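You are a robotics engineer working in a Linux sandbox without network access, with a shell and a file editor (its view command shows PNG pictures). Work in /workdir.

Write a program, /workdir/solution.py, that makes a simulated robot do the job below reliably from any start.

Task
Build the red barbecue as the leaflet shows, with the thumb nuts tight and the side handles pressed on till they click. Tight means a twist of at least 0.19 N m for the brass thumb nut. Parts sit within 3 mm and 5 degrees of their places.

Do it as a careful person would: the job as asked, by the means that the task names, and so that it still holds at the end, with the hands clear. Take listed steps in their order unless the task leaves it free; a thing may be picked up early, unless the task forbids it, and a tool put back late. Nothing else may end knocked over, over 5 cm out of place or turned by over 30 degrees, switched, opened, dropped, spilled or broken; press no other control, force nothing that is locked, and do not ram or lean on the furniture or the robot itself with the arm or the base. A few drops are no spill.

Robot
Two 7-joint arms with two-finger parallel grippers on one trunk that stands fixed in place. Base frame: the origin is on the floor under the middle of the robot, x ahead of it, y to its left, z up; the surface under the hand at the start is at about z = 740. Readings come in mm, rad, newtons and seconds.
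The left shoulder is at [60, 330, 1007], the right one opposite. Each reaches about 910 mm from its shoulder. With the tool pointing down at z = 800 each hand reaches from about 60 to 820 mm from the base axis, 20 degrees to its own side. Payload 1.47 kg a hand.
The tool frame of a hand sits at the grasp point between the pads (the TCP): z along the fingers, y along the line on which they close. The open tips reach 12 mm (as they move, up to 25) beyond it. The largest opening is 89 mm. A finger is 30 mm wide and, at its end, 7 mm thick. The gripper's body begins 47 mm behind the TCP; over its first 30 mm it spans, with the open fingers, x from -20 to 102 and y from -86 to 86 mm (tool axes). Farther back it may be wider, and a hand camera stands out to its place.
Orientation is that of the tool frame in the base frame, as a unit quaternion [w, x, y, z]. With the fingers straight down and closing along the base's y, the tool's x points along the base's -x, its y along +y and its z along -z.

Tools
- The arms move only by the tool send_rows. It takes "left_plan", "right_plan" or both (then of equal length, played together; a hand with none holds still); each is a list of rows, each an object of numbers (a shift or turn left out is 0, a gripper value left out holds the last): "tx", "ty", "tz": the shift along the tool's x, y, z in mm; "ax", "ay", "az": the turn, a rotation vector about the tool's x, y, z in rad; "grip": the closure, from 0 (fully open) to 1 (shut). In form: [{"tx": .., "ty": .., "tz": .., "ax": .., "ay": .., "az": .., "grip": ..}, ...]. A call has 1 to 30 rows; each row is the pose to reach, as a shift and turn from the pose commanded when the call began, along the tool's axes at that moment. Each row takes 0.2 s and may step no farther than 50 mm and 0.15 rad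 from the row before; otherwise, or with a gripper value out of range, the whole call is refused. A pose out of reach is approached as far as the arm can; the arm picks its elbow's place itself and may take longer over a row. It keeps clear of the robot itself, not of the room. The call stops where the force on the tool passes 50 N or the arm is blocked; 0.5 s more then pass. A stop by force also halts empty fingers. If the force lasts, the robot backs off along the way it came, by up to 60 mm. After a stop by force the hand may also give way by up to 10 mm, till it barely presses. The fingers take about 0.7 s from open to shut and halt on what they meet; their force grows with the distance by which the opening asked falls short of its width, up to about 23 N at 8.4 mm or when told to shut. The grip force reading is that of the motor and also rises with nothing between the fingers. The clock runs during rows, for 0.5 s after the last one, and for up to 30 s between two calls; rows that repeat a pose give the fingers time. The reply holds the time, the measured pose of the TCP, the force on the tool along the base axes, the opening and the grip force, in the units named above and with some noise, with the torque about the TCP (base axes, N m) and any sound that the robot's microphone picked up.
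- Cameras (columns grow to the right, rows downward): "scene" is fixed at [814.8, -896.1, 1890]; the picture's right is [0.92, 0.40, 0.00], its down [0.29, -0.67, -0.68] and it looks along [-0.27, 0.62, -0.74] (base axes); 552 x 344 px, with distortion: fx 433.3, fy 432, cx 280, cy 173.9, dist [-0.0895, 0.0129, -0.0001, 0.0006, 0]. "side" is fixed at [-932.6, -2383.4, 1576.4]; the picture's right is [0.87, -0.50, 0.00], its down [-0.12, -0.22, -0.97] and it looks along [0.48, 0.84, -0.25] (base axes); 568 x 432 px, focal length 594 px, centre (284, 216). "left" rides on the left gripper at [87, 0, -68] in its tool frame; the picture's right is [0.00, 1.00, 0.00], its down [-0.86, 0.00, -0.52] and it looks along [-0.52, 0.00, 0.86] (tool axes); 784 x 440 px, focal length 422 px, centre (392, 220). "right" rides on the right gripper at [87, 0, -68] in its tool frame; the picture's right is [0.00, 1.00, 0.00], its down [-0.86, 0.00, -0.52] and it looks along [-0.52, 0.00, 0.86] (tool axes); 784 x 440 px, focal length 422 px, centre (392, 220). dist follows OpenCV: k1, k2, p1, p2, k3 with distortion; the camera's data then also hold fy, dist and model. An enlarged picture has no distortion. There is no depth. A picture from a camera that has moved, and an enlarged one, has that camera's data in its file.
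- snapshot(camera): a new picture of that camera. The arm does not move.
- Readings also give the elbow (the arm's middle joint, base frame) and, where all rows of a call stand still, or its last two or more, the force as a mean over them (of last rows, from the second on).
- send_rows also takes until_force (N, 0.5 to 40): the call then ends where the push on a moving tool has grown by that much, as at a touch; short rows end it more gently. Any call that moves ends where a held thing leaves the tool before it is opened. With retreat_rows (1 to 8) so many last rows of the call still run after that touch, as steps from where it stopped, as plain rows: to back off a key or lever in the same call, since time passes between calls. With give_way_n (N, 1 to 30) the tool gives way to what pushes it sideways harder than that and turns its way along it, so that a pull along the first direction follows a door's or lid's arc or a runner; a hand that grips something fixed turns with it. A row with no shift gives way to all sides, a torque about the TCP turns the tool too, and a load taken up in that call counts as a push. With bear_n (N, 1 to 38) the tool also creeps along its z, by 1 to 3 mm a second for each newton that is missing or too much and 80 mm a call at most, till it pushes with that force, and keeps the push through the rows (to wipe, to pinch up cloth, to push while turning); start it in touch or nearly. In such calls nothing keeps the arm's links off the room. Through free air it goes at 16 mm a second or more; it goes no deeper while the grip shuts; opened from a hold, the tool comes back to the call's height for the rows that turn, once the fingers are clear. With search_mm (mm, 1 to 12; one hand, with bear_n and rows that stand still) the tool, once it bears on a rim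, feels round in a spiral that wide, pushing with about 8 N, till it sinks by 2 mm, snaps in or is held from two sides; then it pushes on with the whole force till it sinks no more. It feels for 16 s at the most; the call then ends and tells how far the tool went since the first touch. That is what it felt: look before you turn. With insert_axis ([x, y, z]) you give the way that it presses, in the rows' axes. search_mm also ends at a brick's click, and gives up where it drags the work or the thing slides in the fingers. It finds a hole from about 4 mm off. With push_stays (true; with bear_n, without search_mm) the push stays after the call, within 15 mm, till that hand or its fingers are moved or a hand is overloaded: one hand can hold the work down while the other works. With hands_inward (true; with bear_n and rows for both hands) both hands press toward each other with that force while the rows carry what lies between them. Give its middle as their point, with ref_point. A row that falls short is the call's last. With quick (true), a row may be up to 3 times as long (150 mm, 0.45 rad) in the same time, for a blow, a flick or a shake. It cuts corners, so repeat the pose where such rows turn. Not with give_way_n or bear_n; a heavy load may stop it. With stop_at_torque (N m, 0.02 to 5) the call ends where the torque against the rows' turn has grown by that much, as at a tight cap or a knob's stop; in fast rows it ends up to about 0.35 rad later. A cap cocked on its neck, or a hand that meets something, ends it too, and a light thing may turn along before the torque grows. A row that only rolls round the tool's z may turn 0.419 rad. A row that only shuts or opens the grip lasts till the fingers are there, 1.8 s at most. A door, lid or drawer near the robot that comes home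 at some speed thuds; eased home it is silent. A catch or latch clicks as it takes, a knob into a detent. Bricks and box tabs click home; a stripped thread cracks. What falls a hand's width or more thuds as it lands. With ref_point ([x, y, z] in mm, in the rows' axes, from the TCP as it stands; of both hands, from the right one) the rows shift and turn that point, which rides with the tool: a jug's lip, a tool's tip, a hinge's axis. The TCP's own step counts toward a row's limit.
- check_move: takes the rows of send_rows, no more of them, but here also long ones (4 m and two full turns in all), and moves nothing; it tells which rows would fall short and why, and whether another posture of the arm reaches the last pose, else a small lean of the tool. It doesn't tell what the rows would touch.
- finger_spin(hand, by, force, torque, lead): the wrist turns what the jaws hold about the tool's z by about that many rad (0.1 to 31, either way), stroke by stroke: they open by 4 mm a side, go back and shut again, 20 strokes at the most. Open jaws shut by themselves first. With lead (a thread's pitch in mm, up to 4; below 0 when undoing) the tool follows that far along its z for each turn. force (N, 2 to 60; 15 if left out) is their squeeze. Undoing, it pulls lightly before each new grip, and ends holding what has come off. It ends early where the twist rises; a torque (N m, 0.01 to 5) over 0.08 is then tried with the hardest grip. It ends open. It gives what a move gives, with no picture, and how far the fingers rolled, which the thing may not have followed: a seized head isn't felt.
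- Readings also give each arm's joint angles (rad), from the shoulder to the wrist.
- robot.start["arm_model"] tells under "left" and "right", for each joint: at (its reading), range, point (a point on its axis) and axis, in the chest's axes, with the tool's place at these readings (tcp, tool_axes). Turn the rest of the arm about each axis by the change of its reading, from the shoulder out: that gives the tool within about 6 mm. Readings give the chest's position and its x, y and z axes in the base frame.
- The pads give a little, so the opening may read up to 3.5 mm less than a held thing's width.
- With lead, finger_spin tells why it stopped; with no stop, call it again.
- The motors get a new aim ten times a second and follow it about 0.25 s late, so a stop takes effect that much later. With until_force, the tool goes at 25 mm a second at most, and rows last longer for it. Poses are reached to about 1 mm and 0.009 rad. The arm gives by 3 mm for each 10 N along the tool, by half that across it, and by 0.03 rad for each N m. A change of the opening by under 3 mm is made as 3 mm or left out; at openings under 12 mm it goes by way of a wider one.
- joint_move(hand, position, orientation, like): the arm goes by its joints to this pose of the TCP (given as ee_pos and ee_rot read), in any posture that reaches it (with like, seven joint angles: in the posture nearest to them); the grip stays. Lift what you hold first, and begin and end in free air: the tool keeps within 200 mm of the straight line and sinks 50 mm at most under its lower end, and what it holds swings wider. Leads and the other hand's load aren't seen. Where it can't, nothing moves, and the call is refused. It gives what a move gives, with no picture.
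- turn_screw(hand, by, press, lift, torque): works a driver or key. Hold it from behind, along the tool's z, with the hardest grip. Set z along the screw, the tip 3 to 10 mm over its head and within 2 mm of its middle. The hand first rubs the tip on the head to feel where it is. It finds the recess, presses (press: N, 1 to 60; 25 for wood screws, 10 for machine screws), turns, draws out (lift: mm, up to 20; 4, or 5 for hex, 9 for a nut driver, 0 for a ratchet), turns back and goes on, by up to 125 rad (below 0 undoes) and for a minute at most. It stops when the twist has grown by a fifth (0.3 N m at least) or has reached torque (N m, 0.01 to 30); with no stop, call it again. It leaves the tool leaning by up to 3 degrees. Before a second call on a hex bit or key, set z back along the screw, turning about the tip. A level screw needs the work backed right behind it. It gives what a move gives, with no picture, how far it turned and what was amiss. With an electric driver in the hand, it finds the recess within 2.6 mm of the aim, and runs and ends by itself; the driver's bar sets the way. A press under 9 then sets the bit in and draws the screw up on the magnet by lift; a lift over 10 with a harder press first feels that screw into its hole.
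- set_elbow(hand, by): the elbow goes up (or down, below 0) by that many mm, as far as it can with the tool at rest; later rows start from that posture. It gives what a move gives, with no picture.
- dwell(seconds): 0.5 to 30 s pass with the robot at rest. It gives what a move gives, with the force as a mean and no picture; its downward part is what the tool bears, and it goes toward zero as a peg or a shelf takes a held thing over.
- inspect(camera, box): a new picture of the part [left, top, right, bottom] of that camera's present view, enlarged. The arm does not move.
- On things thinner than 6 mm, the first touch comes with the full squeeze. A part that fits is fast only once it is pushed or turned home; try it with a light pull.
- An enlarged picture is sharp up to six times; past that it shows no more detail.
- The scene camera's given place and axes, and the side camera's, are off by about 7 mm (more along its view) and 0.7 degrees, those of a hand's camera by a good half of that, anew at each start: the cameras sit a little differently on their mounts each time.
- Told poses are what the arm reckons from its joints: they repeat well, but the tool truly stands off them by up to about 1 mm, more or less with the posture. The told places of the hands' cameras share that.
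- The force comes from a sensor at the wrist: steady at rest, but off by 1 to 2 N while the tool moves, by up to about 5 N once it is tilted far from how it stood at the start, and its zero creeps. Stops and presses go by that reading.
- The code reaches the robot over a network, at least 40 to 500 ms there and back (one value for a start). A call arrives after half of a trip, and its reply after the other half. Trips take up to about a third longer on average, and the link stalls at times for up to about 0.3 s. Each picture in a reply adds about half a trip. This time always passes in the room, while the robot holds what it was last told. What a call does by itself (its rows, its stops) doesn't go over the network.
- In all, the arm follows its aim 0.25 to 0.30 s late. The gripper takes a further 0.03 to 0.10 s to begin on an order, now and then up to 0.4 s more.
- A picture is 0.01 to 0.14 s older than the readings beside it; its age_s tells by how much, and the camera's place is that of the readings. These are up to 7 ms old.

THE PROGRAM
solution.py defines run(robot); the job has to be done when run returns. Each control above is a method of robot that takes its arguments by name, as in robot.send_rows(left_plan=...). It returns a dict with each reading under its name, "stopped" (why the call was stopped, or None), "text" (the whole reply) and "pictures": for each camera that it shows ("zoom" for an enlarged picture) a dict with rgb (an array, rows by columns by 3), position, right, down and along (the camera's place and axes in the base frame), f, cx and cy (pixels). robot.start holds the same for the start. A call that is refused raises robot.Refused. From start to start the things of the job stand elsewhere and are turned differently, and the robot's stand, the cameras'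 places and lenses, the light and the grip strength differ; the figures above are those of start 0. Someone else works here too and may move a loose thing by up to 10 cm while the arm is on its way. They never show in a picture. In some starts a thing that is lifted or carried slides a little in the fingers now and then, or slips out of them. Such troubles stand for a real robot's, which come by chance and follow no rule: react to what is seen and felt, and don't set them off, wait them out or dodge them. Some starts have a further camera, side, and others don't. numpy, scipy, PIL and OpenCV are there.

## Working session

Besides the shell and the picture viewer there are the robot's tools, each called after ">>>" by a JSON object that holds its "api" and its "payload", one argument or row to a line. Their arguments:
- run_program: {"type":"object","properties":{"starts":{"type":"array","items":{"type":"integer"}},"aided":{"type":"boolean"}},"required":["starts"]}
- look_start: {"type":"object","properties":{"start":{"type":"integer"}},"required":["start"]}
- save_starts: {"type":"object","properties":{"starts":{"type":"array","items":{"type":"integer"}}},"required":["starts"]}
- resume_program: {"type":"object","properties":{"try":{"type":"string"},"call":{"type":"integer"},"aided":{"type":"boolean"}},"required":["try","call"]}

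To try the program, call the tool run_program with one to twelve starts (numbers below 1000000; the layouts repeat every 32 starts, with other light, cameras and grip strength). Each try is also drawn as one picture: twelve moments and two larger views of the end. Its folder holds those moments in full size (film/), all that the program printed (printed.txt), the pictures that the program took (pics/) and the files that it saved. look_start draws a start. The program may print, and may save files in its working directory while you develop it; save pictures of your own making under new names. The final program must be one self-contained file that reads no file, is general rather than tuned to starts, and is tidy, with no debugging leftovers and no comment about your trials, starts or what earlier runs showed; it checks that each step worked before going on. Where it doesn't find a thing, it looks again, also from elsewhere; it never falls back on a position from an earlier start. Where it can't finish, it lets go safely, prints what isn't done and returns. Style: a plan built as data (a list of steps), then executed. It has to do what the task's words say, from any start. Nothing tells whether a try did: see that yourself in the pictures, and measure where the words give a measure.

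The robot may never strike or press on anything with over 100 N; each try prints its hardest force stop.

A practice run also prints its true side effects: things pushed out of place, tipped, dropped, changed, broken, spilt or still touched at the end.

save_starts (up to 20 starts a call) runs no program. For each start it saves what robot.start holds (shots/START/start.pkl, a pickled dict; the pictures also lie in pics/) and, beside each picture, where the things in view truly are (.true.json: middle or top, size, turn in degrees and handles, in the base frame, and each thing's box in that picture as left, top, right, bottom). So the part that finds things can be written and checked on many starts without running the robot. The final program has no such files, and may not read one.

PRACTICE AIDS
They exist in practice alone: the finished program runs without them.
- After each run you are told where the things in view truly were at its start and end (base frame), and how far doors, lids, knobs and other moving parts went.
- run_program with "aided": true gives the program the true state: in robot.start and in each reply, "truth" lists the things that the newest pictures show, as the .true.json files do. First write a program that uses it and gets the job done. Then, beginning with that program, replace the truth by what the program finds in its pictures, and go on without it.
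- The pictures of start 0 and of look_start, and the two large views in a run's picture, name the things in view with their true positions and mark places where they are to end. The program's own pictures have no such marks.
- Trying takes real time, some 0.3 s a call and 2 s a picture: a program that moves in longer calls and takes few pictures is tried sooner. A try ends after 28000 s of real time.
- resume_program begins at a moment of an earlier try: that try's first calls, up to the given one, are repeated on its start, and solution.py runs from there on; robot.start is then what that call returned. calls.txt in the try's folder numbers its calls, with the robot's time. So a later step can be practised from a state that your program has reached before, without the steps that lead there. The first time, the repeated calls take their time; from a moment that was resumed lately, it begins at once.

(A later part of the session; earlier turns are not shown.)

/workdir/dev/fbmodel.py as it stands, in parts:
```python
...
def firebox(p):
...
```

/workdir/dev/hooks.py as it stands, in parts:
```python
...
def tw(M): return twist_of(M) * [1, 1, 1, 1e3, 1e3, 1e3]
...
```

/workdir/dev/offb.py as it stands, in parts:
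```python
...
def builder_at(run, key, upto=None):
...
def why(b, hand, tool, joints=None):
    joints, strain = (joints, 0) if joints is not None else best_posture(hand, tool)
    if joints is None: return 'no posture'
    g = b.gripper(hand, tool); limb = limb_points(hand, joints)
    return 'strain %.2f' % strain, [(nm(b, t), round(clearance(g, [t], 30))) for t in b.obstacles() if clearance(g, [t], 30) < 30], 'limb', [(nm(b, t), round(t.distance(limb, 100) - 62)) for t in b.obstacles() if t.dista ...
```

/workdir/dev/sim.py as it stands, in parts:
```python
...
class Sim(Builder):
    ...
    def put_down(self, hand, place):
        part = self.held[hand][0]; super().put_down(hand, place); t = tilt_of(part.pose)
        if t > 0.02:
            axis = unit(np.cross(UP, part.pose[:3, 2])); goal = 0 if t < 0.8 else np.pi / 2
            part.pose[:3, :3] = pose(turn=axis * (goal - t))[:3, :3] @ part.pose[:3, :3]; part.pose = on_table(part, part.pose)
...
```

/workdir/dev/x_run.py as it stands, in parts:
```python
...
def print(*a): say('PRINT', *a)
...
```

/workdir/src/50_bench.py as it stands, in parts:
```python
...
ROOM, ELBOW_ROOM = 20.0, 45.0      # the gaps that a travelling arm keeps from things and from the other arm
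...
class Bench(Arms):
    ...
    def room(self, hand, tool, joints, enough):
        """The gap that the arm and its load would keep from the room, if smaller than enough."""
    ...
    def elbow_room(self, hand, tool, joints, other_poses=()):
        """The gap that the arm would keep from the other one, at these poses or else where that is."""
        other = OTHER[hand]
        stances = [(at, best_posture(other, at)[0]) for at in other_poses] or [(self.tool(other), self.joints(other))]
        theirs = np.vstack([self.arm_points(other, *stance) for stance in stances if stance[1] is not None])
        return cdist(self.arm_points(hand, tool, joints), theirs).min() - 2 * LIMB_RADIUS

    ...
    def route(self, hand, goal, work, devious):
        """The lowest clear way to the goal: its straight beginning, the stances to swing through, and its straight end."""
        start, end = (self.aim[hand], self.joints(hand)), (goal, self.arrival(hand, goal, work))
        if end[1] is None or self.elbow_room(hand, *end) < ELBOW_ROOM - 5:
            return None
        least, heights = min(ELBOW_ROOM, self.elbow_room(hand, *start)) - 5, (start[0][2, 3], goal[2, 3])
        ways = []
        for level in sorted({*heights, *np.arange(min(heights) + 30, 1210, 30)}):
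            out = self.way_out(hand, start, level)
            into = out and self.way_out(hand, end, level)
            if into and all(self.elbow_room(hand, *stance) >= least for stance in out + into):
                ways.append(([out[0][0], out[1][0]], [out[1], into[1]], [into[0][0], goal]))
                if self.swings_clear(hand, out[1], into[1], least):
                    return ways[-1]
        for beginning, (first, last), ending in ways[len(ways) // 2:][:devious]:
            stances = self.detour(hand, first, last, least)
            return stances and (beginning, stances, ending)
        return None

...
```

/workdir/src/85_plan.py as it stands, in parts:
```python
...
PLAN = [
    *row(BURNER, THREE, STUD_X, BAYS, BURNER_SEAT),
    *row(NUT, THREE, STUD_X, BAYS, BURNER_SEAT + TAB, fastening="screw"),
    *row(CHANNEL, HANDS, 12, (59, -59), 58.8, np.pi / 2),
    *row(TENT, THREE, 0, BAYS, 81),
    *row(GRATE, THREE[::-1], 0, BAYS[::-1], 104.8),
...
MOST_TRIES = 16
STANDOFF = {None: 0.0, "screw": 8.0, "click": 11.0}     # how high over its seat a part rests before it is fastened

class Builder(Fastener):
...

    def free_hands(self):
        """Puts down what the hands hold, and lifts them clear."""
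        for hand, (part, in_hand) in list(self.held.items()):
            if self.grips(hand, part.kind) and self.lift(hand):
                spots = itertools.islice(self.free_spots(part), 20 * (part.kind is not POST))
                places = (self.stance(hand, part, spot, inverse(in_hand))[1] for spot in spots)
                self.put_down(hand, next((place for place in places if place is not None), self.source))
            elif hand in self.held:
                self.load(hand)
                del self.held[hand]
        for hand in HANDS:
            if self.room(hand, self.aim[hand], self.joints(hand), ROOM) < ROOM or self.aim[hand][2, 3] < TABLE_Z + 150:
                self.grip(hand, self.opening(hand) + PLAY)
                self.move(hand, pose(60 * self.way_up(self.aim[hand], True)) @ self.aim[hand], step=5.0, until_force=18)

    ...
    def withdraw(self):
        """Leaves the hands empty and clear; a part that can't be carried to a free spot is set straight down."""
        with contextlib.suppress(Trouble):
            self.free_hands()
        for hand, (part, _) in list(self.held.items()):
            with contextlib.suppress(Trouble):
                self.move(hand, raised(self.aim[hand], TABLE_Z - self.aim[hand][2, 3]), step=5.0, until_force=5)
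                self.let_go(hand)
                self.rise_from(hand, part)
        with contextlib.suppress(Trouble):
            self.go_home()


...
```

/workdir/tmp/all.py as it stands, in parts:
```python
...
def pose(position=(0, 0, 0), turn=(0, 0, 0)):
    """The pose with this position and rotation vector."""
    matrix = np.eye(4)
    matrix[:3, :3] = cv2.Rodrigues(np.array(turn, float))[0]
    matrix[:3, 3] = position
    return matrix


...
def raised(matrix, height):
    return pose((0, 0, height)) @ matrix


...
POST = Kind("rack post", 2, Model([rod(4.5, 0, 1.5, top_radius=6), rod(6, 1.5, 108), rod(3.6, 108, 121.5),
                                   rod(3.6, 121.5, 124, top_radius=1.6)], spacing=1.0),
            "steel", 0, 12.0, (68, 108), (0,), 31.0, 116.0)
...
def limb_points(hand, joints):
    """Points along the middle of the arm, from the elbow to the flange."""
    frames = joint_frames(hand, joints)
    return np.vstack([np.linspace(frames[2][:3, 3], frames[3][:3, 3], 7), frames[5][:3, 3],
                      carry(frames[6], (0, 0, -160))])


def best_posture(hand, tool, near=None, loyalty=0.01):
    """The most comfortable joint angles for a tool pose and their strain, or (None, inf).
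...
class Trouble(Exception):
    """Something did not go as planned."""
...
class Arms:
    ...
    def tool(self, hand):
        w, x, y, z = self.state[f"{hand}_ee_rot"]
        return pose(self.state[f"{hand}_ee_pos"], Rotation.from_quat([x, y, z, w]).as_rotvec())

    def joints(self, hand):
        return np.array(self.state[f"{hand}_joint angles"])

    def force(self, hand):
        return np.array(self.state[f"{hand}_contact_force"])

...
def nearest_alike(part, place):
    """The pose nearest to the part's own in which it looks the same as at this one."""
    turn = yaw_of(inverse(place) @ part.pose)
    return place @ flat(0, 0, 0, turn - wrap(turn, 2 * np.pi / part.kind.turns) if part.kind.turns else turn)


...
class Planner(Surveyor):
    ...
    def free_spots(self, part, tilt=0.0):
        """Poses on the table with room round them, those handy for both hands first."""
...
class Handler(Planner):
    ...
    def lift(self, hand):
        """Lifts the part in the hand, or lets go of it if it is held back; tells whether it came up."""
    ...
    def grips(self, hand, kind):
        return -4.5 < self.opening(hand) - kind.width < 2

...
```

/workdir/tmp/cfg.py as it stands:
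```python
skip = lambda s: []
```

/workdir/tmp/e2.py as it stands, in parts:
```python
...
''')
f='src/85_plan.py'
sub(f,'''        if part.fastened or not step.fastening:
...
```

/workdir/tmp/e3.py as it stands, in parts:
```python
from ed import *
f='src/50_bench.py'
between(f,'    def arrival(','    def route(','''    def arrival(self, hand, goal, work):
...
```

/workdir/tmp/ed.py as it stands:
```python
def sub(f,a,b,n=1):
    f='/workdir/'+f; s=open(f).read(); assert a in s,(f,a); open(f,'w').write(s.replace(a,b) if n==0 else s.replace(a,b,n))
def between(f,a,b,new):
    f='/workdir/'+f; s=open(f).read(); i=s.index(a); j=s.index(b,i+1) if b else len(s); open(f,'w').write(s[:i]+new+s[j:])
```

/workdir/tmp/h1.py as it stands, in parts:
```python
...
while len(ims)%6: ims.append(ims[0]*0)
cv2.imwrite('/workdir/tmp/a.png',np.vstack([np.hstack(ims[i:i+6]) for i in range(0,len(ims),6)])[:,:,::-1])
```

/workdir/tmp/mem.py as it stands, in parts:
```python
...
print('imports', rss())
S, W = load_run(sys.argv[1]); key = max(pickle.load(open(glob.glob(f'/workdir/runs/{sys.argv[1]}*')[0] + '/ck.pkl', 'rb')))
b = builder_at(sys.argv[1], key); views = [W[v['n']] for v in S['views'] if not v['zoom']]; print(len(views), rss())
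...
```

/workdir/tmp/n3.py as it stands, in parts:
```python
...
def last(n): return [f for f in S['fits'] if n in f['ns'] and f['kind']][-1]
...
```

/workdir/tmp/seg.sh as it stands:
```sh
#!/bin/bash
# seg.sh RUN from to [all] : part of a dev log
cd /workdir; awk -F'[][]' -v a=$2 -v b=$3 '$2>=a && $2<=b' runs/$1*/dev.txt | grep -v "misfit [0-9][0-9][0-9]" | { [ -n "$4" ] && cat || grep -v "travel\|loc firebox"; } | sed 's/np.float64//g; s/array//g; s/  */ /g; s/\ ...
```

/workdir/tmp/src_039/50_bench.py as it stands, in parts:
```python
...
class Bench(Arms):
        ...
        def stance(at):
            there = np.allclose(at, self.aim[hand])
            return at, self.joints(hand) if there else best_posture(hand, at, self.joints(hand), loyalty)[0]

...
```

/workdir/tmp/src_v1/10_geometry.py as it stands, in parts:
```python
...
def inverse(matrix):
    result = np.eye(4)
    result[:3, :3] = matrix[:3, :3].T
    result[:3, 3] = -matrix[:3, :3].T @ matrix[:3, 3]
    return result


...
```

```bash
cd /workdir && tmp/seg.sh 040_start284 88 190 all | cut -c1-210 | head -120
```

```text
[88] travel left [342. -184. 837.] err [0.45 0. ] q [0.7 0.6 0.3 1.6 -0. 1.1 -2.1]
[89] loc burner [89] 0.74/0.68 moved [-1.6 0.2 1.4 1. 1.4 0.7]
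[93] took F [0.2 -0.5 -0.8] w 18.9
[96] travel left [505. 288. 903.] err [0.38 0.01] q [-1.1 0.6 1.4 2. -0.6 1.3 -2.6]
[99] loc firebox [97] 0.68/0.66 moved [-0.9 0.1 0. -0. -0. 0. ]
[99] loc firebox [99] 0.69/0.68 moved [0.1 -0.5 -0. -0. -0. -1.1]
[99] loc burner [97, 99] 0.73/0.73 moved [-0.1 -0.4 0.3 -2.1 0.3 -2.2]
[104] loc firebox [103] 0.75/0.71 moved [-0.2 0.2 0. 0. -0. 0.8]
[104] loc firebox [104] 0.70/0.70 moved [1.1 -0.5 -0. -0. -0. -1. ]
[104] loc burner [103, 104] 0.72/0.72 moved [0.2 0.6 -0.1 0.4 -1.3 -1.6]
[104] misfit 0.8 [0.1 0.8 -0.1 0.2 1.4 0.7]
[108] loc firebox [107] 0.72/0.71 moved [0.3 -0.1 0. 0. -0. -1. ]
[108] loc firebox [108] 0.70/0.70 moved [1.3 -0.7 -0. -0. -0. -1.7]
[108] loc burner [107, 108] 0.71/0.70 moved [0.1 0.7 -0. -0.3 1.7 1.6]
[108] misfit 0.8 [0. 0.8 -0.2 -0.3 1.7 1.6]
[108] misfit 0.8 [0. 0.8 -0.2 -0.3 1.7 1.6]
[108] === STEP 1 middle burner t 273 cpu 59 real 407
[108] WAY left cost 1.06 lean 0.00 from [475. -238. 740.] tilt 0.00 to [592. 166. 796.] direct
[109] travel right [424. 26. 1033.] err [0.57 0.01] q [0.2 -0.3 0.5 2.3 0.5 0.7 2.5]
[116] travel left [380. -241. 835.] err [0.88 0. ] q [1.2 0.8 -0.1 1.3 0.1 1.1 1. ]
[117] loc burner [117] 0.67/0.67 moved [-0.1 0.1 0.8 1.6 0.8 4.5]
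[121] took F [0.1 0.3 -0.9] w 18.9
[123] travel left [497. 170. 900.] err [0.46 0.01] q [0.1 0.1 0.3 2.2 -0. 0.9 0.3]
[126] loc firebox [124] 0.65/0.63 moved [1.2 -0.1 -0. 0. 0. -0.1]
[126] loc firebox [126] 0.69/0.67 moved [0.7 -0.7 0. -0. -0. -0.6]
[126] loc burner [124, 126] 0.71/0.72 moved [-0.1 0.3 -0.1 3.4 -1.9 -2.2]
[131] loc firebox [130] 0.70/0.70 moved [-0.1 0.1 0. 0. 0. 0.2]
[131] loc firebox [131] 0.69/0.66 moved [-0.5 -0.5 0. -0. -0. -0.5]
[131] loc burner [130, 131] 0.78/0.77 moved [-0.4 -0.1 -0.3 -0.1 -0.6 -0.4]
[131] misfit 0.4 [0.2 0. 0.2 -0.6 0.5 -1.3]
[135] loc firebox [134] 0.68/0.67 moved [-0.1 0.1 -0. 0. 0. -0.6]
[135] loc firebox [135] 0.70/0.67 moved [-0.4 -0.6 0. -0. -0. -0.6]
[135] loc burner [134, 135] 0.75/0.74 moved [0.1 0.2 0.1 0.1 0.3 -2.4]
[135] misfit 0.5 [0.1 0. 0.1 0.1 0.3 -2.4]
[135] misfit 0.5 [0.1 0. 0.1 0.1 0.3 -2.4]
[135] === STEP 2 right burner t 329 cpu 62 real 476
[135] WAY PASS right->left cost 1.53 from [415. -106. 755.] meet [531. 8. 1039.] to [588. 48. 796.]
[137] travel right [314. -109. 844.] err [0.42 0. ] q [-0. -0.3 0.7 2.7 0.4 0.7 0.3]
[138] loc burner [138] 0.71/0.70 moved [0.3 0. 0.6 -0.6 -0.4 -2.3]
[142] took F [0.2 0.2 -0.7] w 18.9
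[145] travel right [434. -16. 1017.] err [0.63 0.01] q [1.7 -0.6 -1.1 2.5 0.1 0.4 0.1]
[149] loc burner [149] 0.74/0.71 moved [-0. 0.5 0.8 -9.5 3.6 0.9]
[155] travel right [503. -114. 1033.] err [1.22 0.01] q [1.1 -0.1 -0.8 2. 0.5 1.1 1.6]
[157] travel left [536. 50. 903.] err [0.58 0. ] q [0.4 0.5 0.1 1.6 0. 1.3 0.4]
[159] loc firebox [158] 0.64/0.61 moved [0. 0.1 -0. 0. 0. 1. ]
[159] loc firebox [159] 0.66/0.60 moved [0.2 -0.8 -0. 0. -0. -0.1]
[159] loc burner [158, 159] 0.70/0.70 moved [-0.9 -0.4 1.9 18.1 233.7 -13.8]
[159] === TROUBLE the burner doesn't go into its seat t 381 cpu 67 real 544
[159] PRINT Trying again, because the burner doesn't go into its seat.
[162] REFUSED joint_move was refused: it found no way there; nothing moved
[163] REFUSED joint_move was refused: it found no way there; nothing moved
[164] REFUSED joint_move was refused: it found no way there; nothing moved
[166] send_rows stopped: stopped in row 5 (left hand): the arm was blocked | the left forearm leant on something, up to 84 N / stops so far: 1
[166] TROUBLE IN RECOVERY the left arm was blocked
[170] send_rows stopped: stopped in row 5 (left hand): the arm was blocked | the left forearm leant on something, up to 79 N / stops so far: 2
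[170] TROUBLE IN RECOVERY the left arm was blocked
[174] send_rows stopped: stopped in row 5 (left hand): the arm was blocked (forearm on something outside) | the left forearm leant on something, up to 44 N / stops so far: 3
[174] TROUBLE IN RECOVERY the left arm was blocked
[174] PRINT Stopping, because the left arm was blocked.
[174] === END t 422 cpu 75 real 596
[178] send_rows stopped: stopped in row 5 (left hand): the arm was blocked (forearm on something outside) | the left forearm leant on something, up to 42 N / stops so far: 4
[181] travel right [330. -380. 1080.] err [0.36 0. ] q [0.2 -0.7 -0.3 2.3 -0.2 1.5 0. ]
[184] joint_move stopped: None | heard: thud, thud / stops so far: 4
[185] travel left [330. 380. 1080.] err [0.93 0. ] q [-0.2 -0.7 0. 2.3 0. 1.5 -0.2]
[185] PRINT Not done: right burner, left thumb nut, middle thumb nut, right thumb nut, left flame channel, right flame channel, left heat tent, middle heat tent, right heat tent, right grate, middle grate, left
[185] memory 288
```

```bash
cd /workdir && cat > tmp/q5.py <<'EOF'
exec(open('/workdir/dev/offb.py').read())
for upto in (159, 160, 161, 162, 163, 164, 165, 166, 167, 168, 169, 170, 174):
    b = builder_at('040_start284', 159, upto=upto)
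    j = b.joints('left')
    print(upto, 'tool', b.tool('left')[:3,3].round(), 'z', b.tool('left')[:3,2].round(2), 'q', j.round(2), 'aimF', b.force('left'))
    if upto in (165, 166, 170, 174):
        print('   ', limb_points('left', j).round().tolist())
        print('  best', best_posture('left', b.tool('left')))
        print('  ', why(b, 'left', b.tool('left'), j), b.state['left_elbow'])
print(b.table.pose[:3,3], b.firebox.pose[:3,3])
EOF
python3 tmp/q5.py; ls runs/040_start284 runs/040_start284/film; tail -25 runs/040_start284/calls.txt | cut -c1-200
```

```text
159 tool [535.  51. 903.] z [-0.2   0.01 -0.98] q [0.41 0.47 0.1  1.57 0.05 1.28 0.45] aimF [ 0.2  0.2 -0.7]
160 tool [536.  50. 924.] z [-0.2   0.01 -0.98] q [0.41 0.46 0.1  1.53 0.05 1.34 0.45] aimF [ 0.2  0.1 -0.3]
161 tool [536.  50. 924.] z [-0.2   0.01 -0.98] q [0.41 0.46 0.1  1.53 0.05 1.34 0.45] aimF [ 0.  -0.2 -0.5]
162 tool [ 536.   50. 1042.] z [-0.2   0.01 -0.98] q [0.42 0.44 0.11 1.22 0.05 1.66 0.48] aimF [ 0.1  0.2 -0.6]
163 tool [364. -44. 993.] z [-0.79 -0.45 -0.41] q [ 0.44  0.43  0.02  1.67  0.88  1.79 -0.33] aimF [ 0.4  0.2 -1. ]
164 tool [ 336.  -79. 1022.] z [-0.72 -0.69  0.06] q [ 0.44  0.43  0.    1.93  1.35  1.87 -0.78] aimF [ 0.7 -0.6 -1. ]
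165 tool [ 366.  -83. 1041.] z [-0.37 -0.83  0.43] q [ 0.39  0.43  0.04  2.19  1.79  1.94 -1.23] aimF [ 0.5 -0.1 -0.9]
    [[216.0, 264.0, 1252.0], [252.0, 247.0, 1209.0], [288.0, 230.0, 1166.0], [324.0, 213.0, 1123.0], [360.0, 196.0, 1080.0], [396.0, 179.0, 1037.0], [432.0, 162.0, 994.0], [457.0, 120.0, 936.0], [425.0, 49.0, 973.0]]
  best (array([-0.73,  1.29,  1.41,  2.22,  1.06,  0.91, -1.11]), np.float64(0.23972018131508943))
   ('strain 0.00', [], 'limb', [('firebox', 22), ('burner', 26)], 'off', 89) [216.1, 264.0, 1252.1]
166 tool [366. -83. 945.] z [-0.38 -0.82  0.43] q [ 0.38  0.7   0.04  2.08  1.71  1.96 -1.42] aimF [ 0.3 -0.3 -0.1]
    [[272.0, 243.0, 1197.0], [301.0, 229.0, 1148.0], [330.0, 215.0, 1099.0], [358.0, 201.0, 1051.0], [387.0, 187.0, 1002.0], [416.0, 173.0, 953.0], [445.0, 159.0, 904.0], [459.0, 120.0, 840.0], [427.0, 49.0, 877.0]]
  best (array([-0.58,  1.27,  1.12,  2.12,  1.06,  1.1 , -1.29]), np.float64(0.22301898067463766))
   ('strain 0.00', [('firebox', -6), ('knobs', 28), ('burner', -11), ('burner', -37)], 'limb', [('firebox', -28), ('knobs', 4), ('burner', -9), ('burner', -51)], 'off', 89) [271.9, 243.1, 1196.9]
167 tool [366. -82. 968.] z [-0.38 -0.82  0.43] q [ 0.38  0.64  0.04  2.12  1.72  1.96 -1.38] aimF [ 0.6 -0.1 -0.9]
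168 tool [ 365.  -82. 1043.] z [-0.38 -0.82  0.43] q [ 0.35  0.43  0.08  2.19  1.78  1.92 -1.24] aimF [ 0.3 -0.2 -0.7]
169 tool [ 366.  -82. 1041.] z [-0.37 -0.82  0.43] q [ 0.44  0.43 -0.02  2.19  1.81  1.96 -1.23] aimF [ 0.6 -0.3 -0.9]
170 tool [366. -82. 946.] z [-0.37 -0.82  0.43] q [ 0.43  0.7  -0.02  2.09  1.73  2.   -1.41] aimF [ 0.6 -0.3 -0.8]
    [[267.0, 235.0, 1198.0], [297.0, 223.0, 1149.0], [326.0, 210.0, 1100.0], [355.0, 198.0, 1051.0], [385.0, 185.0, 1002.0], [414.0, 173.0, 953.0], [443.0, 160.0, 904.0], [457.0, 121.0, 840.0], [425.0, 49.0, 878.0]]
  best (array([-0.57,  1.26,  1.11,  2.12,  1.08,  1.11, -1.29]), np.float64(0.22800241660467224))
   ('strain 0.00', [('firebox', -7), ('knobs', 29), ('burner', -12), ('burner', -37)], 'limb', [('firebox', -28), ('knobs', 4), ('burner', -10), ('burner', -50)], 'off', 89) [266.8, 235.0, 1198.0]
174 tool [366. -82. 946.] z [-0.38 -0.82  0.43] q [ 0.44  0.7  -0.02  2.08  1.73  2.   -1.42] aimF [ 0.8 -0.5 -0.5]
    [[268.0, 234.0, 1197.0], [298.0, 222.0, 1148.0], [327.0, 209.0, 1099.0], [357.0, 197.0, 1050.0], [386.0, 184.0, 1001.0], [416.0, 172.0, 952.0], [445.0, 159.0, 903.0], [459.0, 120.0, 839.0], [426.0, 49.0, 876.0]]
  best (array([-0.57,  1.27,  1.11,  2.11,  1.07,  1.11, -1.29]), np.float64(0.2242467295418295))
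   ('strain 0.00', [('firebox', -5), ('knobs', 28), ('burner', -12), ('burner', -37)], 'limb', [('firebox', -27), ('knobs', 3), ('burner', -10), ('burner', -51)], 'off', 90) [268.2, 235.1, 1196.9]
[559.3  173.47 740.  ] [510.31 169.45 739.93]
runs/040_start284:
calls.txt
ck.pkl
dev.txt
film
film.png
pics
printed.txt
solution.py
state.pkl

runs/040_start284/film:
00_0s.png
01_19s.png
02_43s.png
03_75s.png
04_103s.png
05_151s.png
06_180s.png
07_228s.png
08_271s.png
09_339s.png
10_399s.png
11_450s.png
161 391.8 s joint_move
162 394.5 s send_rows
163 397.1 s joint_move
164 399.3 s joint_move
165 402.4 s send_rows
166 404.2 s send_rows
167 406.4 s send_rows
168 410.1 s send_rows
169 411.4 s joint_move
170 413.1 s send_rows
171 415.3 s send_rows
172 419.1 s send_rows
173 420.3 s joint_move
174 422.1 s send_rows
175 424.3 s send_rows
176 428.2 s send_rows
177 429.4 s joint_move
178 431.2 s send_rows
179 432.9 s send_rows
180 434.8 s send_rows
181 440.2 s send_rows
182 442.6 s joint_move
183 445.2 s send_rows
184 448.5 s joint_move
185 449.9 s send_rows
```

View /workdir/runs/040_start284/film.png

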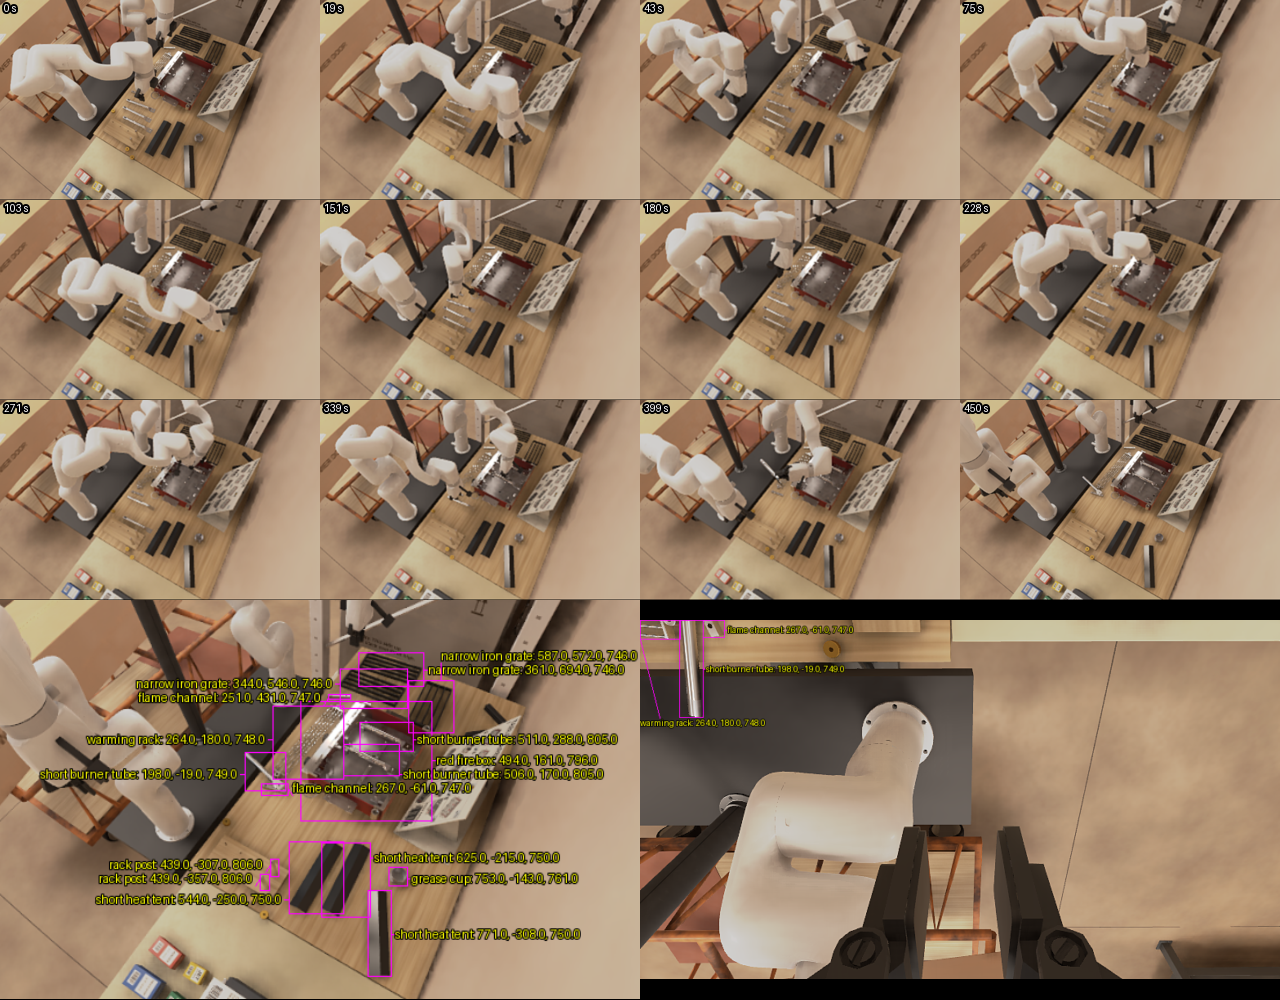

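```bash
cd /workdir && tmp/seg.sh 040_start278 596 700 | cut -c1-190; echo; tmp/seg.sh 040_start279 412 445 | cut -c1-190; echo; tmp/seg.sh 040_start286 72 100 | cut -c1-190
```

```text
[596] loc grate [595, 596] 0.62/0.63 moved [0.5 0.1 -0.1 -1.3 -0.1 -1.2]
[596] misfit 1.1 [0. -0.7 -0.4 -6.6 3.7 3.1]
[600] loc grate [599, 600] 0.68/0.67 moved [0.1 -0.3 -0.5 -0.9 2.6 4.9]
[600] misfit 0.9 [0.1 -0.3 -0.5 -0.9 2.6 4.9]
[600] misfit 0.9 [0.1 -0.3 -0.5 -0.9 2.6 4.9]
[600] === STEP 14 left side handle t 1695 cpu 131 real 1920
[600] WAY left cost 2.39 lean 0.60 from [682. 590. 740.] tilt 0.00 to [607. 226. 819.] direct
[607] loc side handle [607] 0.68/0.67 moved [1.2 0.3 -0.7 -0.1 0.3 -3.5]
[611] send_rows stopped: stopped in row 6 (left hand): the held thing left the tool | 
[611] === TROUBLE the side handle doesn't come up t 1720 cpu 132 real 1941
[611] PRINT Trying again, because the side handle doesn't come up.
[626] review lost []
[632] any way up 0.67/0.47 tilt 0.05
[632] CONFIRM side handle True [628, 630, 632] from [683. 590. 751.] to [683. 590. 752.] tilt 0.05 cpu 4
[632] missing []
[632] LOOKED AGAIN side handle missing [] cpu 139
[632] === STEP 14 left side handle t 1764 cpu 139 real 1982
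[632] WAY left cost 2.39 lean 0.40 from [682. 591. 741.] tilt 0.05 to [607. 227. 819.] direct
[638] loc side handle [638] 0.67/0.67 moved [0.6 0.2 -1.1 -0. -0. 0.8]
[642] took F [-0.6 0.1 -1.7] w 24.4
[646] loc side handle [645, 646] 0.75/0.55 moved [-0.8 -0.7 -1.3 -3. 1.4 7.6]
[651] loc side handle [650, 651] 0.75/0.54 moved [0.6 1.2 -0.1 -2.1 5.6 2.3]
[651] misfit 2.0 [0.6 -1.4 11.6 -4.6 -8.3 -3.2]
[652] send_rows stopped: None | ('left', ([-4.7, 0.9, 14.3]), (867.1))
[653] send_rows stopped: None | ('left', ([-10.2, 2.1, 25.2]), (866.5))
[657] loc side handle [656, 657] 0.72/0.49 moved [3.1 -1.6 5.5 14. -10.2 4.2]
[657] misfit 3.6 [3.2 -1.5 11. 14. -10.2 4.2]
[664] loc side handle [659, 661, 664] 0.72/0.57 moved [2.9 -1.8 5.9 -3.5 3.2 8.8]
[664] misfit 3.8 [2.9 -1.8 11.4 -3.5 3.2 8.8]
[664] === TROUBLE the side handle doesn't sit in its seat t 1826 cpu 146 real 2052
[664] PRINT Trying again, because the side handle doesn't sit in its seat.
[677] review lost []
[683] any way up 0.73/0.56 tilt 0.00
[683] CONFIRM side handle True [679, 681, 683] from [610. 224. 842.] to [610. 224. 842.] tilt 0.00 cpu 7
[683] missing []
[683] LOOKED AGAIN side handle missing [] cpu 156
[683] === STEP 14 left side handle t 1865 cpu 156 real 2100
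[683] misfit 3.9 [-3. 1.8 11.4 0.7 -2.7 11.2]
[683] WAY left cost 1.05 lean -0.00 from [610. 224. 830.] tilt 0.00 to [607. 226. 819.] direct
[689] loc side handle [689] 0.68/0.55 moved [0.9 -0.1 -0.6 0. 0.4 -0.1]
[693] took F [-0.7 -0.5 -0.8] w 24.1
[697] loc side handle [696, 697] 0.68/0.59 moved [-1.5 -0. -0. 3.2 11.6 2.8]

[414] loc flame channel [413, 414] 0.76/0.73 moved [0.6 0.3 -0.2 0.2 -0.8 -0.6]
[414] misfit 0.9 [0.5 0.5 0.3 -3.9 -5. -1. ]
[418] loc flame channel [417, 418] 0.74/0.73 moved [0.5 0.6 0.2 0.7 0.3 -0.4]
[418] misfit 0.8 [0.4 0.6 0.2 0.7 0.3 -0.4]
[418] misfit 0.8 [0.4 0.6 0.2 0.7 0.3 -0.4]
[418] === STEP 8 left heat tent t 1381 cpu 119 real 1636
[418] WAY right cost 0.56 lean 0.10 from [633. -384. 740.] tilt 0.00 to [551. 171. 821.] direct
[423] loc heat tent [423] 0.70/0.69 moved [0.4 -0.6 0.8 -0. 0.4 0.7]
[425] === TROUBLE the fingers met something on their way round the heat tent t 1397 cpu 120 real 1648
[425] PRINT Trying again, because the fingers met something on their way round the heat tent.
[441] review lost []

[74] loc burner [73, 74] 0.73/0.71 moved [0.1 0.2 0.1 -0.1 0.9 -3.8]
[74] misfit 0.6 [0.1 -0.1 -0. -0.1 0.9 -3.8]
[74] misfit 0.6 [0.1 -0.1 -0. -0.1 0.9 -3.8]
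[74] === STEP 1 middle burner t 163 cpu 42 real 274
[74] WAY right cost 0.75 lean -0.10 from [477. -276. 740.] tilt 0.00 to [658. 97. 796.] direct
[79] loc burner [79] 0.67/0.66 moved [0.2 0.2 1.2 1.4 -0.2 1.7]
[82] === TROUBLE the fingers didn't close on the burner t 177 cpu 43 real 288
[82] PRINT Trying again, because the fingers didn't close on the burner.
[96] review lost []
```

```bash
cd /workdir && cat tmp/tr.py; python3 tmp/tr.py 040_start279 right 422-427; python3 tmp/tr.py 040_start286 right 78-84; tmp/seg.sh 040_start286 96 125 | cut -c1-190; python3 tmp/tr.py 040_start278 left 644-655;  tmp/seg.sh 040_start278 697 725 | cut -c1-190
```

```text
import sys, pickle, glob, numpy as np
run = glob.glob('/workdir/runs/%s*' % sys.argv[1])[0]
S = pickle.load(open(run + '/state.pkl', 'rb')); hand = sys.argv[2]
want = [n for a in sys.argv[3:] for n in (range(int(a.split('-')[0]), int(a.split('-')[-1]) + 1))]
for n, c, k, r in S['trace']:
    if n in want:
        print(n, c, {a: b for a, b in k.items() if a not in ('position', 'orientation', 'like', 'box', 'insert_axis')}, 't', r.get('time'), r.get(hand + '_ee_pos'), 'F', r.get(hand + '_contact_force'), 'w', r.get(hand + '_gripper_width'), 'g', r.get(hand + '_grasp_force'), (r.get('stopped') or '')[:70], r.get('heard', ''))
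422 joint_move {'hand': 'right'} t 1392.1 [633.4, -383.8, 840.9] F [0.4, -0.2, 0.6] w 64.1 g 0.1  
423 snapshot {'camera': 'right'} t None None F None w None g None  
424 send_rows {} t 1394.0 [633.5, -384.5, 793.5] F [0.0, 0.3, 0.4] w 64.1 g 0.1  
425 send_rows {'until_force': 6} t 1396.8 [636.2, -384.2, 769.9] F [0.2, -0.2, 1.3] w 64.4 g 0.6 stopped in row 9 (right hand): the force on the tool changed by as muc 
426 send_rows {} t 1398.1 [636.2, -384.2, 769.8] F [0.0, -0.3, 0.5] w 70.6 g 0.0  
427 send_rows {'until_force': 18} t 1401.7 [635.2, -384.3, 829.6] F [-0.1, 0.2, 0.1] w 70.6 g 0.0  
78 joint_move {'hand': 'right'} t 171.7 [382.7, -276.4, 836.1] F [0.0, -0.3, 0.4] w 28.0 g 0.0  
79 snapshot {'camera': 'right'} t None None F None w None g None  
80 send_rows {} t 173.2 [383.6, -275.8, 796.6] F [0.1, -0.3, 0.5] w 28.0 g 0.1  
81 send_rows {'until_force': 6} t 175.5 [383.8, -275.7, 769.6] F [-0.1, -0.8, 0.8] w 28.0 g 0.1  
82 send_rows {} t 176.6 [383.8, -275.6, 769.7] F [-0.2, -0.8, 0.8] w 0.0 g 23.1  
83 send_rows {} t 178.4 [383.9, -275.6, 769.7] F [-0.1, -0.8, 0.8] w 6.0 g 0.1  
84 send_rows {'until_force': 18} t 181.9 [383.8, -275.8, 829.9] F [0.4, -0.4, 0.4] w 6.0 g 0.1  
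[96] review lost []
[102] any way up 0.71/0.64 tilt 0.00
[102] CONFIRM burner True [98, 100, 102] from [385. -200. 749.] to [385. -200. 749.] tilt 0.00 cpu 11
[102] missing []
[102] LOOKED AGAIN burner missing [] cpu 58
[102] === STEP 1 middle burner t 216 cpu 58 real 350
[102] WAY right cost 1.20 lean 0.10 from [443. -335. 740.] tilt 0.00 to [657. 98. 796.] direct
[107] loc burner [107] 0.77/0.75 moved [0. 0.1 1.5 0.3 2.9 1.1]
[111] took F [0.2 -0.4 0. ] w 18.8
[111] REFUSED joint_move was refused: it found no way there; nothing moved
[115] loc burner [114, 115] 0.65/0.66 moved [0.2 -0.4 0.3 -8.6 21.3 4.8]
[120] loc burner [119, 120] 0.66/0.63 moved [0.1 0. -0.5 -5.3 -53. 0.6]
[120] misfit 7.1 [0.2 -0.6 9.2 4.4 -51.7 -4.7]
[125] send_rows stopped: stopped in row 2 (right hand): it sank and bears again, or is held from two sides | the right tool went since the first touch: [-1.1, -1.6, -4.7] ('right', ([1.5, 0.
644 joint_move {'hand': 'left'} t 1791.4 [565.0, 229.8, 911.8] F [-0.2, 0.2, -1.1] w 24.4 g 28.1  
645 snapshot {'camera': 'left'} t None None F None w None g None  
646 inspect {'camera': 'right'} t None None F None w None g None  
647 send_rows {} t 1794.5 [565.0, 229.0, 911.5] F [-0.2, 0.1, -1.2] w 24.4 g 27.9  
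648 send_rows {'until_force': 8} t 1797.2 [565.6, 228.5, 872.3] F [-0.5, 0.1, -1.0] w 24.4 g 28.0  
649 send_rows {'until_force': 7} t 1799.9 [566.0, 228.9, 867.5] F [-0.6, 0.5, -0.3] w 24.4 g 27.8 stopped in row 9 (left hand): the force on the tool changed by as much 
650 snapshot {'camera': 'left'} t None None F None w None g None  
651 inspect {'camera': 'right'} t None None F None w None g None  
652 send_rows {'bear_n': 16.0} t 1803.9 [567.6, 227.8, 867.1] F [-4.7, 0.9, 14.3] w 24.1 g 28.4  
653 send_rows {'bear_n': 26.0} t 1805.9 [568.0, 227.6, 866.5] F [-10.2, 2.1, 25.2] w 24.1 g 27.8  
654 send_rows {} t 1807.7 [568.5, 227.7, 866.3] F [-0.4, 0.2, -0.6] w 29.9 g 0.1  
655 send_rows {} t 1810.0 [565.2, 228.8, 907.4] F [-0.6, 0.2, -0.7] w 29.9 g 0.1  
[697] loc side handle [696, 697] 0.68/0.59 moved [-1.5 -0. -0. 3.2 11.6 2.8]
[702] loc side handle [701, 702] 0.62/0.55 moved [0.6 0.6 -0.3 1.2 -11.3 -0.7]
[702] misfit 1.0 [0.4 -0.6 2.5 -0.1 7.6 6. ]
[703] send_rows stopped: None | ('left', ([-8. , 2.2, 16.2]), (855.4))
[704] send_rows stopped: None | heard: snap ('left', ([-14.1, 2.3, 25. ]), (854.7))
[708] loc side handle [707, 708] 0.67/0.56 moved [0. -0.3 1. 0.9 -1.3 4.5]
[708] misfit 1.1 [0. -0.3 1. 0.9 -1.3 4.5]
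[708] misfit 0.6 [0. -0.3 1. 0.9 -1.3 4.5]
[708] === STEP 15 right side handle t 1914 cpu 161 real 2174
[708] WAY left cost 1.59 lean 0.75 from [900. 477. 740.] tilt 0.00 to [741. 434. 740.] DRAG
[713] loc side handle [713] 0.66/0.64 moved [1.6 -0.5 -0.6 0. -1. 4.6]
[717] === STEP 15 right side handle t 1941 cpu 164 real 2204
[717] WAY left cost 1.68 lean 0.30 from [742. 434. 739.] tilt 0.00 to [573. -190. 819.] direct
[724] loc side handle [724] 0.71/0.70 moved [0.6 1.7 0.4 -0.1 -0. -4. ]
```

```bash
cd /workdir && for d in runs/03[789]_* runs/040_*; do awk -v d=${d#runs/} '/=== STEP/{step=$4} (step==14||step==15) && /misfit [0-9]\./ {last=$0} (step==14||step==15) && /send_rows stopped.*\(.(left|right)., / && !/first touch/ { if (last!="") {sub(/.*misfit/,"",last); printf "\n%s %s %s :", d, step, last; last=""} ; printf " %s", ($0 ~ /snap/ ? "SNAP" : "-") }' $d/dev.txt; done | sed 's/  */ /g' | awk '{print}' | cut -c1-100 | column -c 200 | head -60;  tmp/seg.sh 040_start279 441 450 | cut -c1-190
```

```text
[441] review lost []
[447] any way up 0.74/0.71 tilt 0.00
[447] CONFIRM heat tent True [443, 445, 447] from [645. -331. 750.] to [645. -331. 750.] tilt 0.00 cpu 5
[447] missing []
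[447] LOOKED AGAIN heat tent missing [] cpu 129
[447] === STEP 8 left heat tent t 1443 cpu 129 real 1697
[447] WAY right cost 0.56 lean 0.10 from [645. -331. 740.] tilt 0.00 to [551. 171. 821.] directbash: column: command not found
```

```bash
cd /workdir && cat > tmp/hstat.py <<'EOF'
import glob, re, sys
out = []
for d in sorted(sum([glob.glob(f'/workdir/runs/{p}*') for p in sys.argv[1:]], [])):
    step = None; last = None; cur = None
    for l in open(d + '/dev.txt'):
        m = re.search(r'=== STEP (\d+)', l)
        if m: step = int(m[1]); cur = None
        if step not in (14, 15): continue
        m = re.search(r'misfit \S+ \[(.*)\]', l)
        if m: last = [float(x) for x in m[1].split()]; cur = None
        if 'send_rows stopped' in l and re.search(r"\('(left|right)', ", l) and 'first touch' not in l and last:
            if cur is None: cur = [d[-3:], step, last[:3], '']; out.append(cur)
            cur[3] += 'S' if 'snap' in l else '-'
out.sort(key=lambda r: r[2][2])
print('; '.join(f'{r[2][2]}{r[3]}' for r in out if r[2][2] < 5))
for r in out:
    if r[2][2] >= 5: print(r)
EOF
python3 tmp/hstat.py 037 038 039 040
```

```text
-79.1S; 0.0-; 0.2-; 0.5-S; 0.6S; 0.6S; 0.8-S; 0.8S; 0.8-S; 1.0S; 1.0-S; 1.0-S; 1.0--; 1.0-S; 1.0-S; 1.0-S; 1.0S; 1.1S; 1.1--; 1.1-S; 1.1-S; 1.2-S; 1.2-S; 1.2S; 1.2S; 1.2-S; 1.2-S; 1.3-S; 1.3S; 1.3-S; 1.3-S; 1.3-S; 1.3-S; 1.3S; 1.4-S; 1.4-S; 1.4-S; 1.4-S; 1.4-S; 1.4-S; 1.5-S; 1.5-S; 1.5S; 1.5-S; 1.5-S; 1.5-S; 1.5-S; 1.5S; 1.6S; 1.6S; 1.6-S; 1.7-S; 1.7S; 1.8-S; 1.8-S; 1.8-S; 1.9S; 2.0-S; 2.0S; 2.0S; 2.0-S; 2.1S; 2.2-S; 2.2-S; 2.2-S; 2.3-S; 2.3-S; 2.3S; 2.3S; 2.4-S; 2.5-S; 2.6-S; 2.9S; 3.9--
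['280', 14, [0.9, 0.5, 9.3], '-S']
['255', 15, [0.1, 0.1, 10.0], '-S']
['265', 14, [1.0, -0.6, 10.6], '-S']
['276', 14, [-0.3, 0.4, 10.6], '--']
['278', 14, [0.6, -1.4, 11.6], '--']
```

```bash
cd /workdir && sed -i "s/^for r in out:/for r in out:\n    if 'S' not in r[3]: print('nosnap', r)/" tmp/hstat.py && python3 tmp/hstat.py 037 038 039 040 | grep nosnap; for d in runs/03[789]_* runs/040_*; do echo -n "${d: -3}:$(grep -c 'heard: .*snap' $d/dev.txt) "; done
```

```text
nosnap ['256', 14, [0.2, -0.7, 0.0], '-']
nosnap ['256', 14, [-0.0, -0.6, 0.2], '-']
nosnap ['267', 15, [0.4, 0.2, 1.0], '--']
nosnap ['260', 15, [0.1, 0.2, 1.1], '--']
nosnap ['256', 14, [-0.3, -1.0, 3.9], '--']
nosnap ['276', 14, [-0.3, 0.4, 10.6], '--']
nosnap ['278', 14, [0.6, -1.4, 11.6], '--']
230:2 239:2 245:0 250:2 251:2 252:2 253:2 254:0 255:2 256:2 257:2 258:2 259:2 260:2 261:2 263:2 264:2 265:2 266:2 267:2 268:2 269:2 270:2 271:2 272:2 273:2 274:2 275:2 276:2 277:0 278:2 279:2 280:2 281:2 282:2 283:2 284:0 285:2 286:2 287:2 
```

```bash
cd /workdir/tmp && cat > e4.py <<'EOF'
from ed import *
f='src/85_plan.py'
sub(f,'''"click": 11.0}     #''','''"click": 3.0}      #''')
sub(f,'''    def free_hands(self):''','''    def resting_place(self, hand):
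        """A pose in which the hand can leave its part: on a free spot or where it came from, level if it can be."""
        part, in_hand = self.held[hand]
        spots = [itertools.islice(self.free_spots(part, tilt), 20) for tilt in (0, 0.3, -0.3)]
        spots.insert(0 if part.kind is POST else 1, [self.source])
        for spot in itertools.chain(*spots):
            place = self.stance(hand, part, raised(spot, 6), inverse(in_hand))[1]
            if place is not None:
                return place
        raise Trouble(f"there is no room to put the {part.kind.name} down")

    def free_hands(self):''')
between(f,'''        for hand, (part, in_hand) in list(self.held.items()):
            if self.grips''','''            elif hand in self.held:''','''        for hand, (part, _) in list(self.held.items()):
            if self.grips(hand, part.kind) and self.lift(hand):
                self.put_down(hand, self.resting_place(hand))
''')
f='src/50_bench.py'
sub(f,"        if end[1] is None or self.elbow_room(hand, *end) < ELBOW_ROOM - 5:","        if end[1] is None or self.elbow_room(hand, *end) < ELBOW_ROOM - 5 or self.room(hand, *end, 0) < -6:")
EOF
python3 e4.py; cd ..; cat > tmp/q7.py <<'EOF'
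__name__='x'
exec(open('/workdir/dev/sim.py').read())
b = builder_at('040_start284', 159); part, T = b.held['left']
print(tw(inverse(T)).round(1)); place = nearest_alike(part, b.firebox.pose @ PLAN[2].seat); print(why(b, 'left', place @ inverse(T)))
t0 = time.time(); p = b.resting_place('left'); print(p.round(2), why(b, 'left', p @ inverse(T)), time.time() - t0)
EOF
python3 tmp/q7.py; echo "040_start284 159" > tmp/resume.txt; ./build.sh dev/x_run.py
```

```text
[ -47.5   -0.2   29.6 3049.   -18.5 -671.7]
('strain 0.00', [('firebox', -7), ('burner', -25)], 'limb', [('burner', 9)], 'off', 98)
[[   1.      0.      0.    329.89]
 [   0.      1.      0.   -121.18]
 [   0.      0.      1.    746.16]
 [   0.      0.      0.      1.  ]] ('strain 0.02', [('firebox', 10), ('knobs', 10)], 'limb', [], 'off', 5) 0.09964919090270996
```

```bash
cd /workdir && echo "skip = lambda s: range(3, 20)" > tmp/cfg.py
```

```text
(no output)
```

>>> {"api": "resume_program", "payload": {
  "try": "040_start284",
  "call": 159
}}

```text
start 284: the program ran to its end; ended at 521 s after 65 calls; force stops 0; side effects: none; picture: runs/041_start284/film.png
truly, at the start (base frame, mm): red firebox middle [494.0, 161.0, 796.0], turned -92.0 degrees; short burner tube middle [336.0, -120.0, 749.0], turned -84.0 degrees; short heat tent middle [544.0, -250.0, 750.0], turned 1.0 degrees; narrow iron grate middle [344.0, 546.0, 746.0], turned -90.0 degrees; short burner tube middle [348.0, -184.0, 749.0], turned -88.0 degrees; short heat tent middle [625.0, -215.0, 750.0], turned 2.0 degrees; narrow iron grate middle [361.0, 694.0, 746.0], turned 94.0 degrees; short burner tube middle [388.0, -241.0, 749.0], turned -88.0 degrees; short heat tent middle [771.0, -308.0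, 750.0], turned 27.0 degrees; narrow iron grate middle [587.0, 572.0, 746.0], turned 3.0 degrees; flame channel middle [251.0, 431.0, 747.0], turned 27.0 degrees; rack post middle [439.0, -307.0, 806.0], turned -90.0 degrees; flame channel middle [266.0, -55.0, 747.0], turned 7.0 degrees; rack post middle [439.0, -357.0, 806.0], turned -90.0 degrees; warming rack middle [263.0, 181.0, 748.0], turned -95.0 degrees; grease cup middle [753.0, -143.0, 761.0], turned -61.0 degrees
truly, at the end (base frame, mm): red firebox middle [494.0, 161.0, 796.0], turned -92.0 degrees; short burner tube middle [502.0, 52.0, 805.0], turned -93.0 degrees; short heat tent middle [544.0, -250.0, 750.0], turned 1.0 degrees; narrow iron grate middle [344.0, 546.0, 746.0], turned -90.0 degrees; short burner tube middle [511.0, 288.0, 805.0], turned -92.0 degrees; short heat tent middle [625.0, -215.0, 750.0], turned 2.0 degrees; narrow iron grate middle [361.0, 694.0, 746.0], turned 94.0 degrees; short burner tube middle [506.0, 170.0, 805.0], turned -92.0 degrees; short heat tent middle [771.0, -308.0, 750.0], turned 27.0 degrees; narrow iron grate middle [587.0, 572.0, 746.0], turned 3.0 degrees; flame channel middle [251.0, 431.0, 747.0], turned 27.0 degrees; rack post middle [439.0, -307.0, 806.0], turned -90.0 degrees; flame channel middle [266.0, -55.0, 747.0], turned 7.0 degrees; rack post middle [439.0, -357.0, 806.0], turned -90.0 degrees; warming rack middle [263.0, 181.0, 748.0], turned -95.0 degrees; grease cup middle [753.0, -143.0, 761.0], turned -61.0 degrees
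```

```bash
cd /workdir && echo "skip = lambda s: []" > tmp/cfg.py; tmp/seg.sh 041 0 300 | cut -c1-170 | head -40; cat > tmp/ends.py <<'EOF'
"""ends.py RUNPREFIX: the two large end views of each try, as one mosaic"""
import sys, glob, cv2, numpy as np
ds = sorted(glob.glob(f'/workdir/runs/{sys.argv[1]}*'))[slice(*map(int, sys.argv[2:4]))] if len(sys.argv) > 2 else sorted(glob.glob(f'/workdir/runs/{sys.argv[1]}*'))
ims = []
for d in ds:
    f = sorted(glob.glob(d + '/film/*.png'))[-1]; im = cv2.imread(f); h, w = im.shape[:2]
    im = cv2.resize(im[int(h*.05):int(h*.75), int(w*.35):int(w*.85)], (480, 420), interpolation=cv2.INTER_CUBIC)
    cv2.putText(im, d.split('start')[-1], (5, 20), 0, 0.7, (0, 255, 255), 2); ims.append(im)
while len(ims) % 4: ims.append(0 * ims[0])
cv2.imwrite('/workdir/tmp/a.png', np.vstack([np.hstack(ims[i:i+4]) for i in range(0, len(ims), 4)]))
EOF
python3 tmp/ends.py 040; python3 -c "
import cv2,glob; print(cv2.imread(sorted(glob.glob('/workdir/runs/040_start278/film/*'))[-1]).shape)"
```

```text
[159] resumed 040_start284 159 381.3 382.4
[181] review lost []
[185] REFUSED joint_move was refused: it found no way there; nothing moved
[186] REFUSED joint_move was refused: it found no way there; nothing moved
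[187] REFUSED joint_move was refused: it found no way there; nothing moved
[189] any way up 0.75/0.71 tilt 0.01
[189] CONFIRM burner True [183, 185, 189] from [244. -121. 749.] to [243. -121. 749.] tilt 0.00 cpu 11
[189] missing []
[189] LOOKED AGAIN burner missing [] cpu 17
[189] === STEP 2 right burner t 448 cpu 17 real 394
[189] WAY right cost 0.76 lean -0.20 from [328. -123. 740.] tilt 0.00 to [588. 48. 796.] direct
[194] loc burner [194] 0.66/0.61 moved [-1.4 0.4 0.5 1.2 0.5 -1.3]
[198] took F [0.1 0.3 -1.5] w 18.9
[202] loc burner [201, 202] 0.72/0.68 moved [-0.1 0.2 -1.4 -4.2 -0.8 0.2]
[207] loc burner [206, 207] 0.71/0.69 moved [-0.4 0.1 -0. 0.1 62.3 1.6]
[207] misfit 8.0 [0.3 -0.2 10.4 1. -59. -4.4]
[213] loc burner [212, 213] 0.73/0.71 moved [0.1 -0. 0. 1.2 0.6 2.2]
[213] misfit 0.6 [0.1 -0.2 0.2 -1.3 -1. -4.3]
[217] loc burner [216, 217] 0.67/0.67 moved [0.1 0.2 -0. -0.2 0.2 -3.8]
[217] misfit 0.6 [0.1 -0.1 -0. -0.2 0.2 -3.8]
[217] misfit 0.6 [0.1 -0.1 -0. -0.2 0.2 -3.8]
[217] === END t 509 cpu 20 real 447
[221] PRINT The barbecue is built.
[221] memory 243
(400, 640, 3)
```

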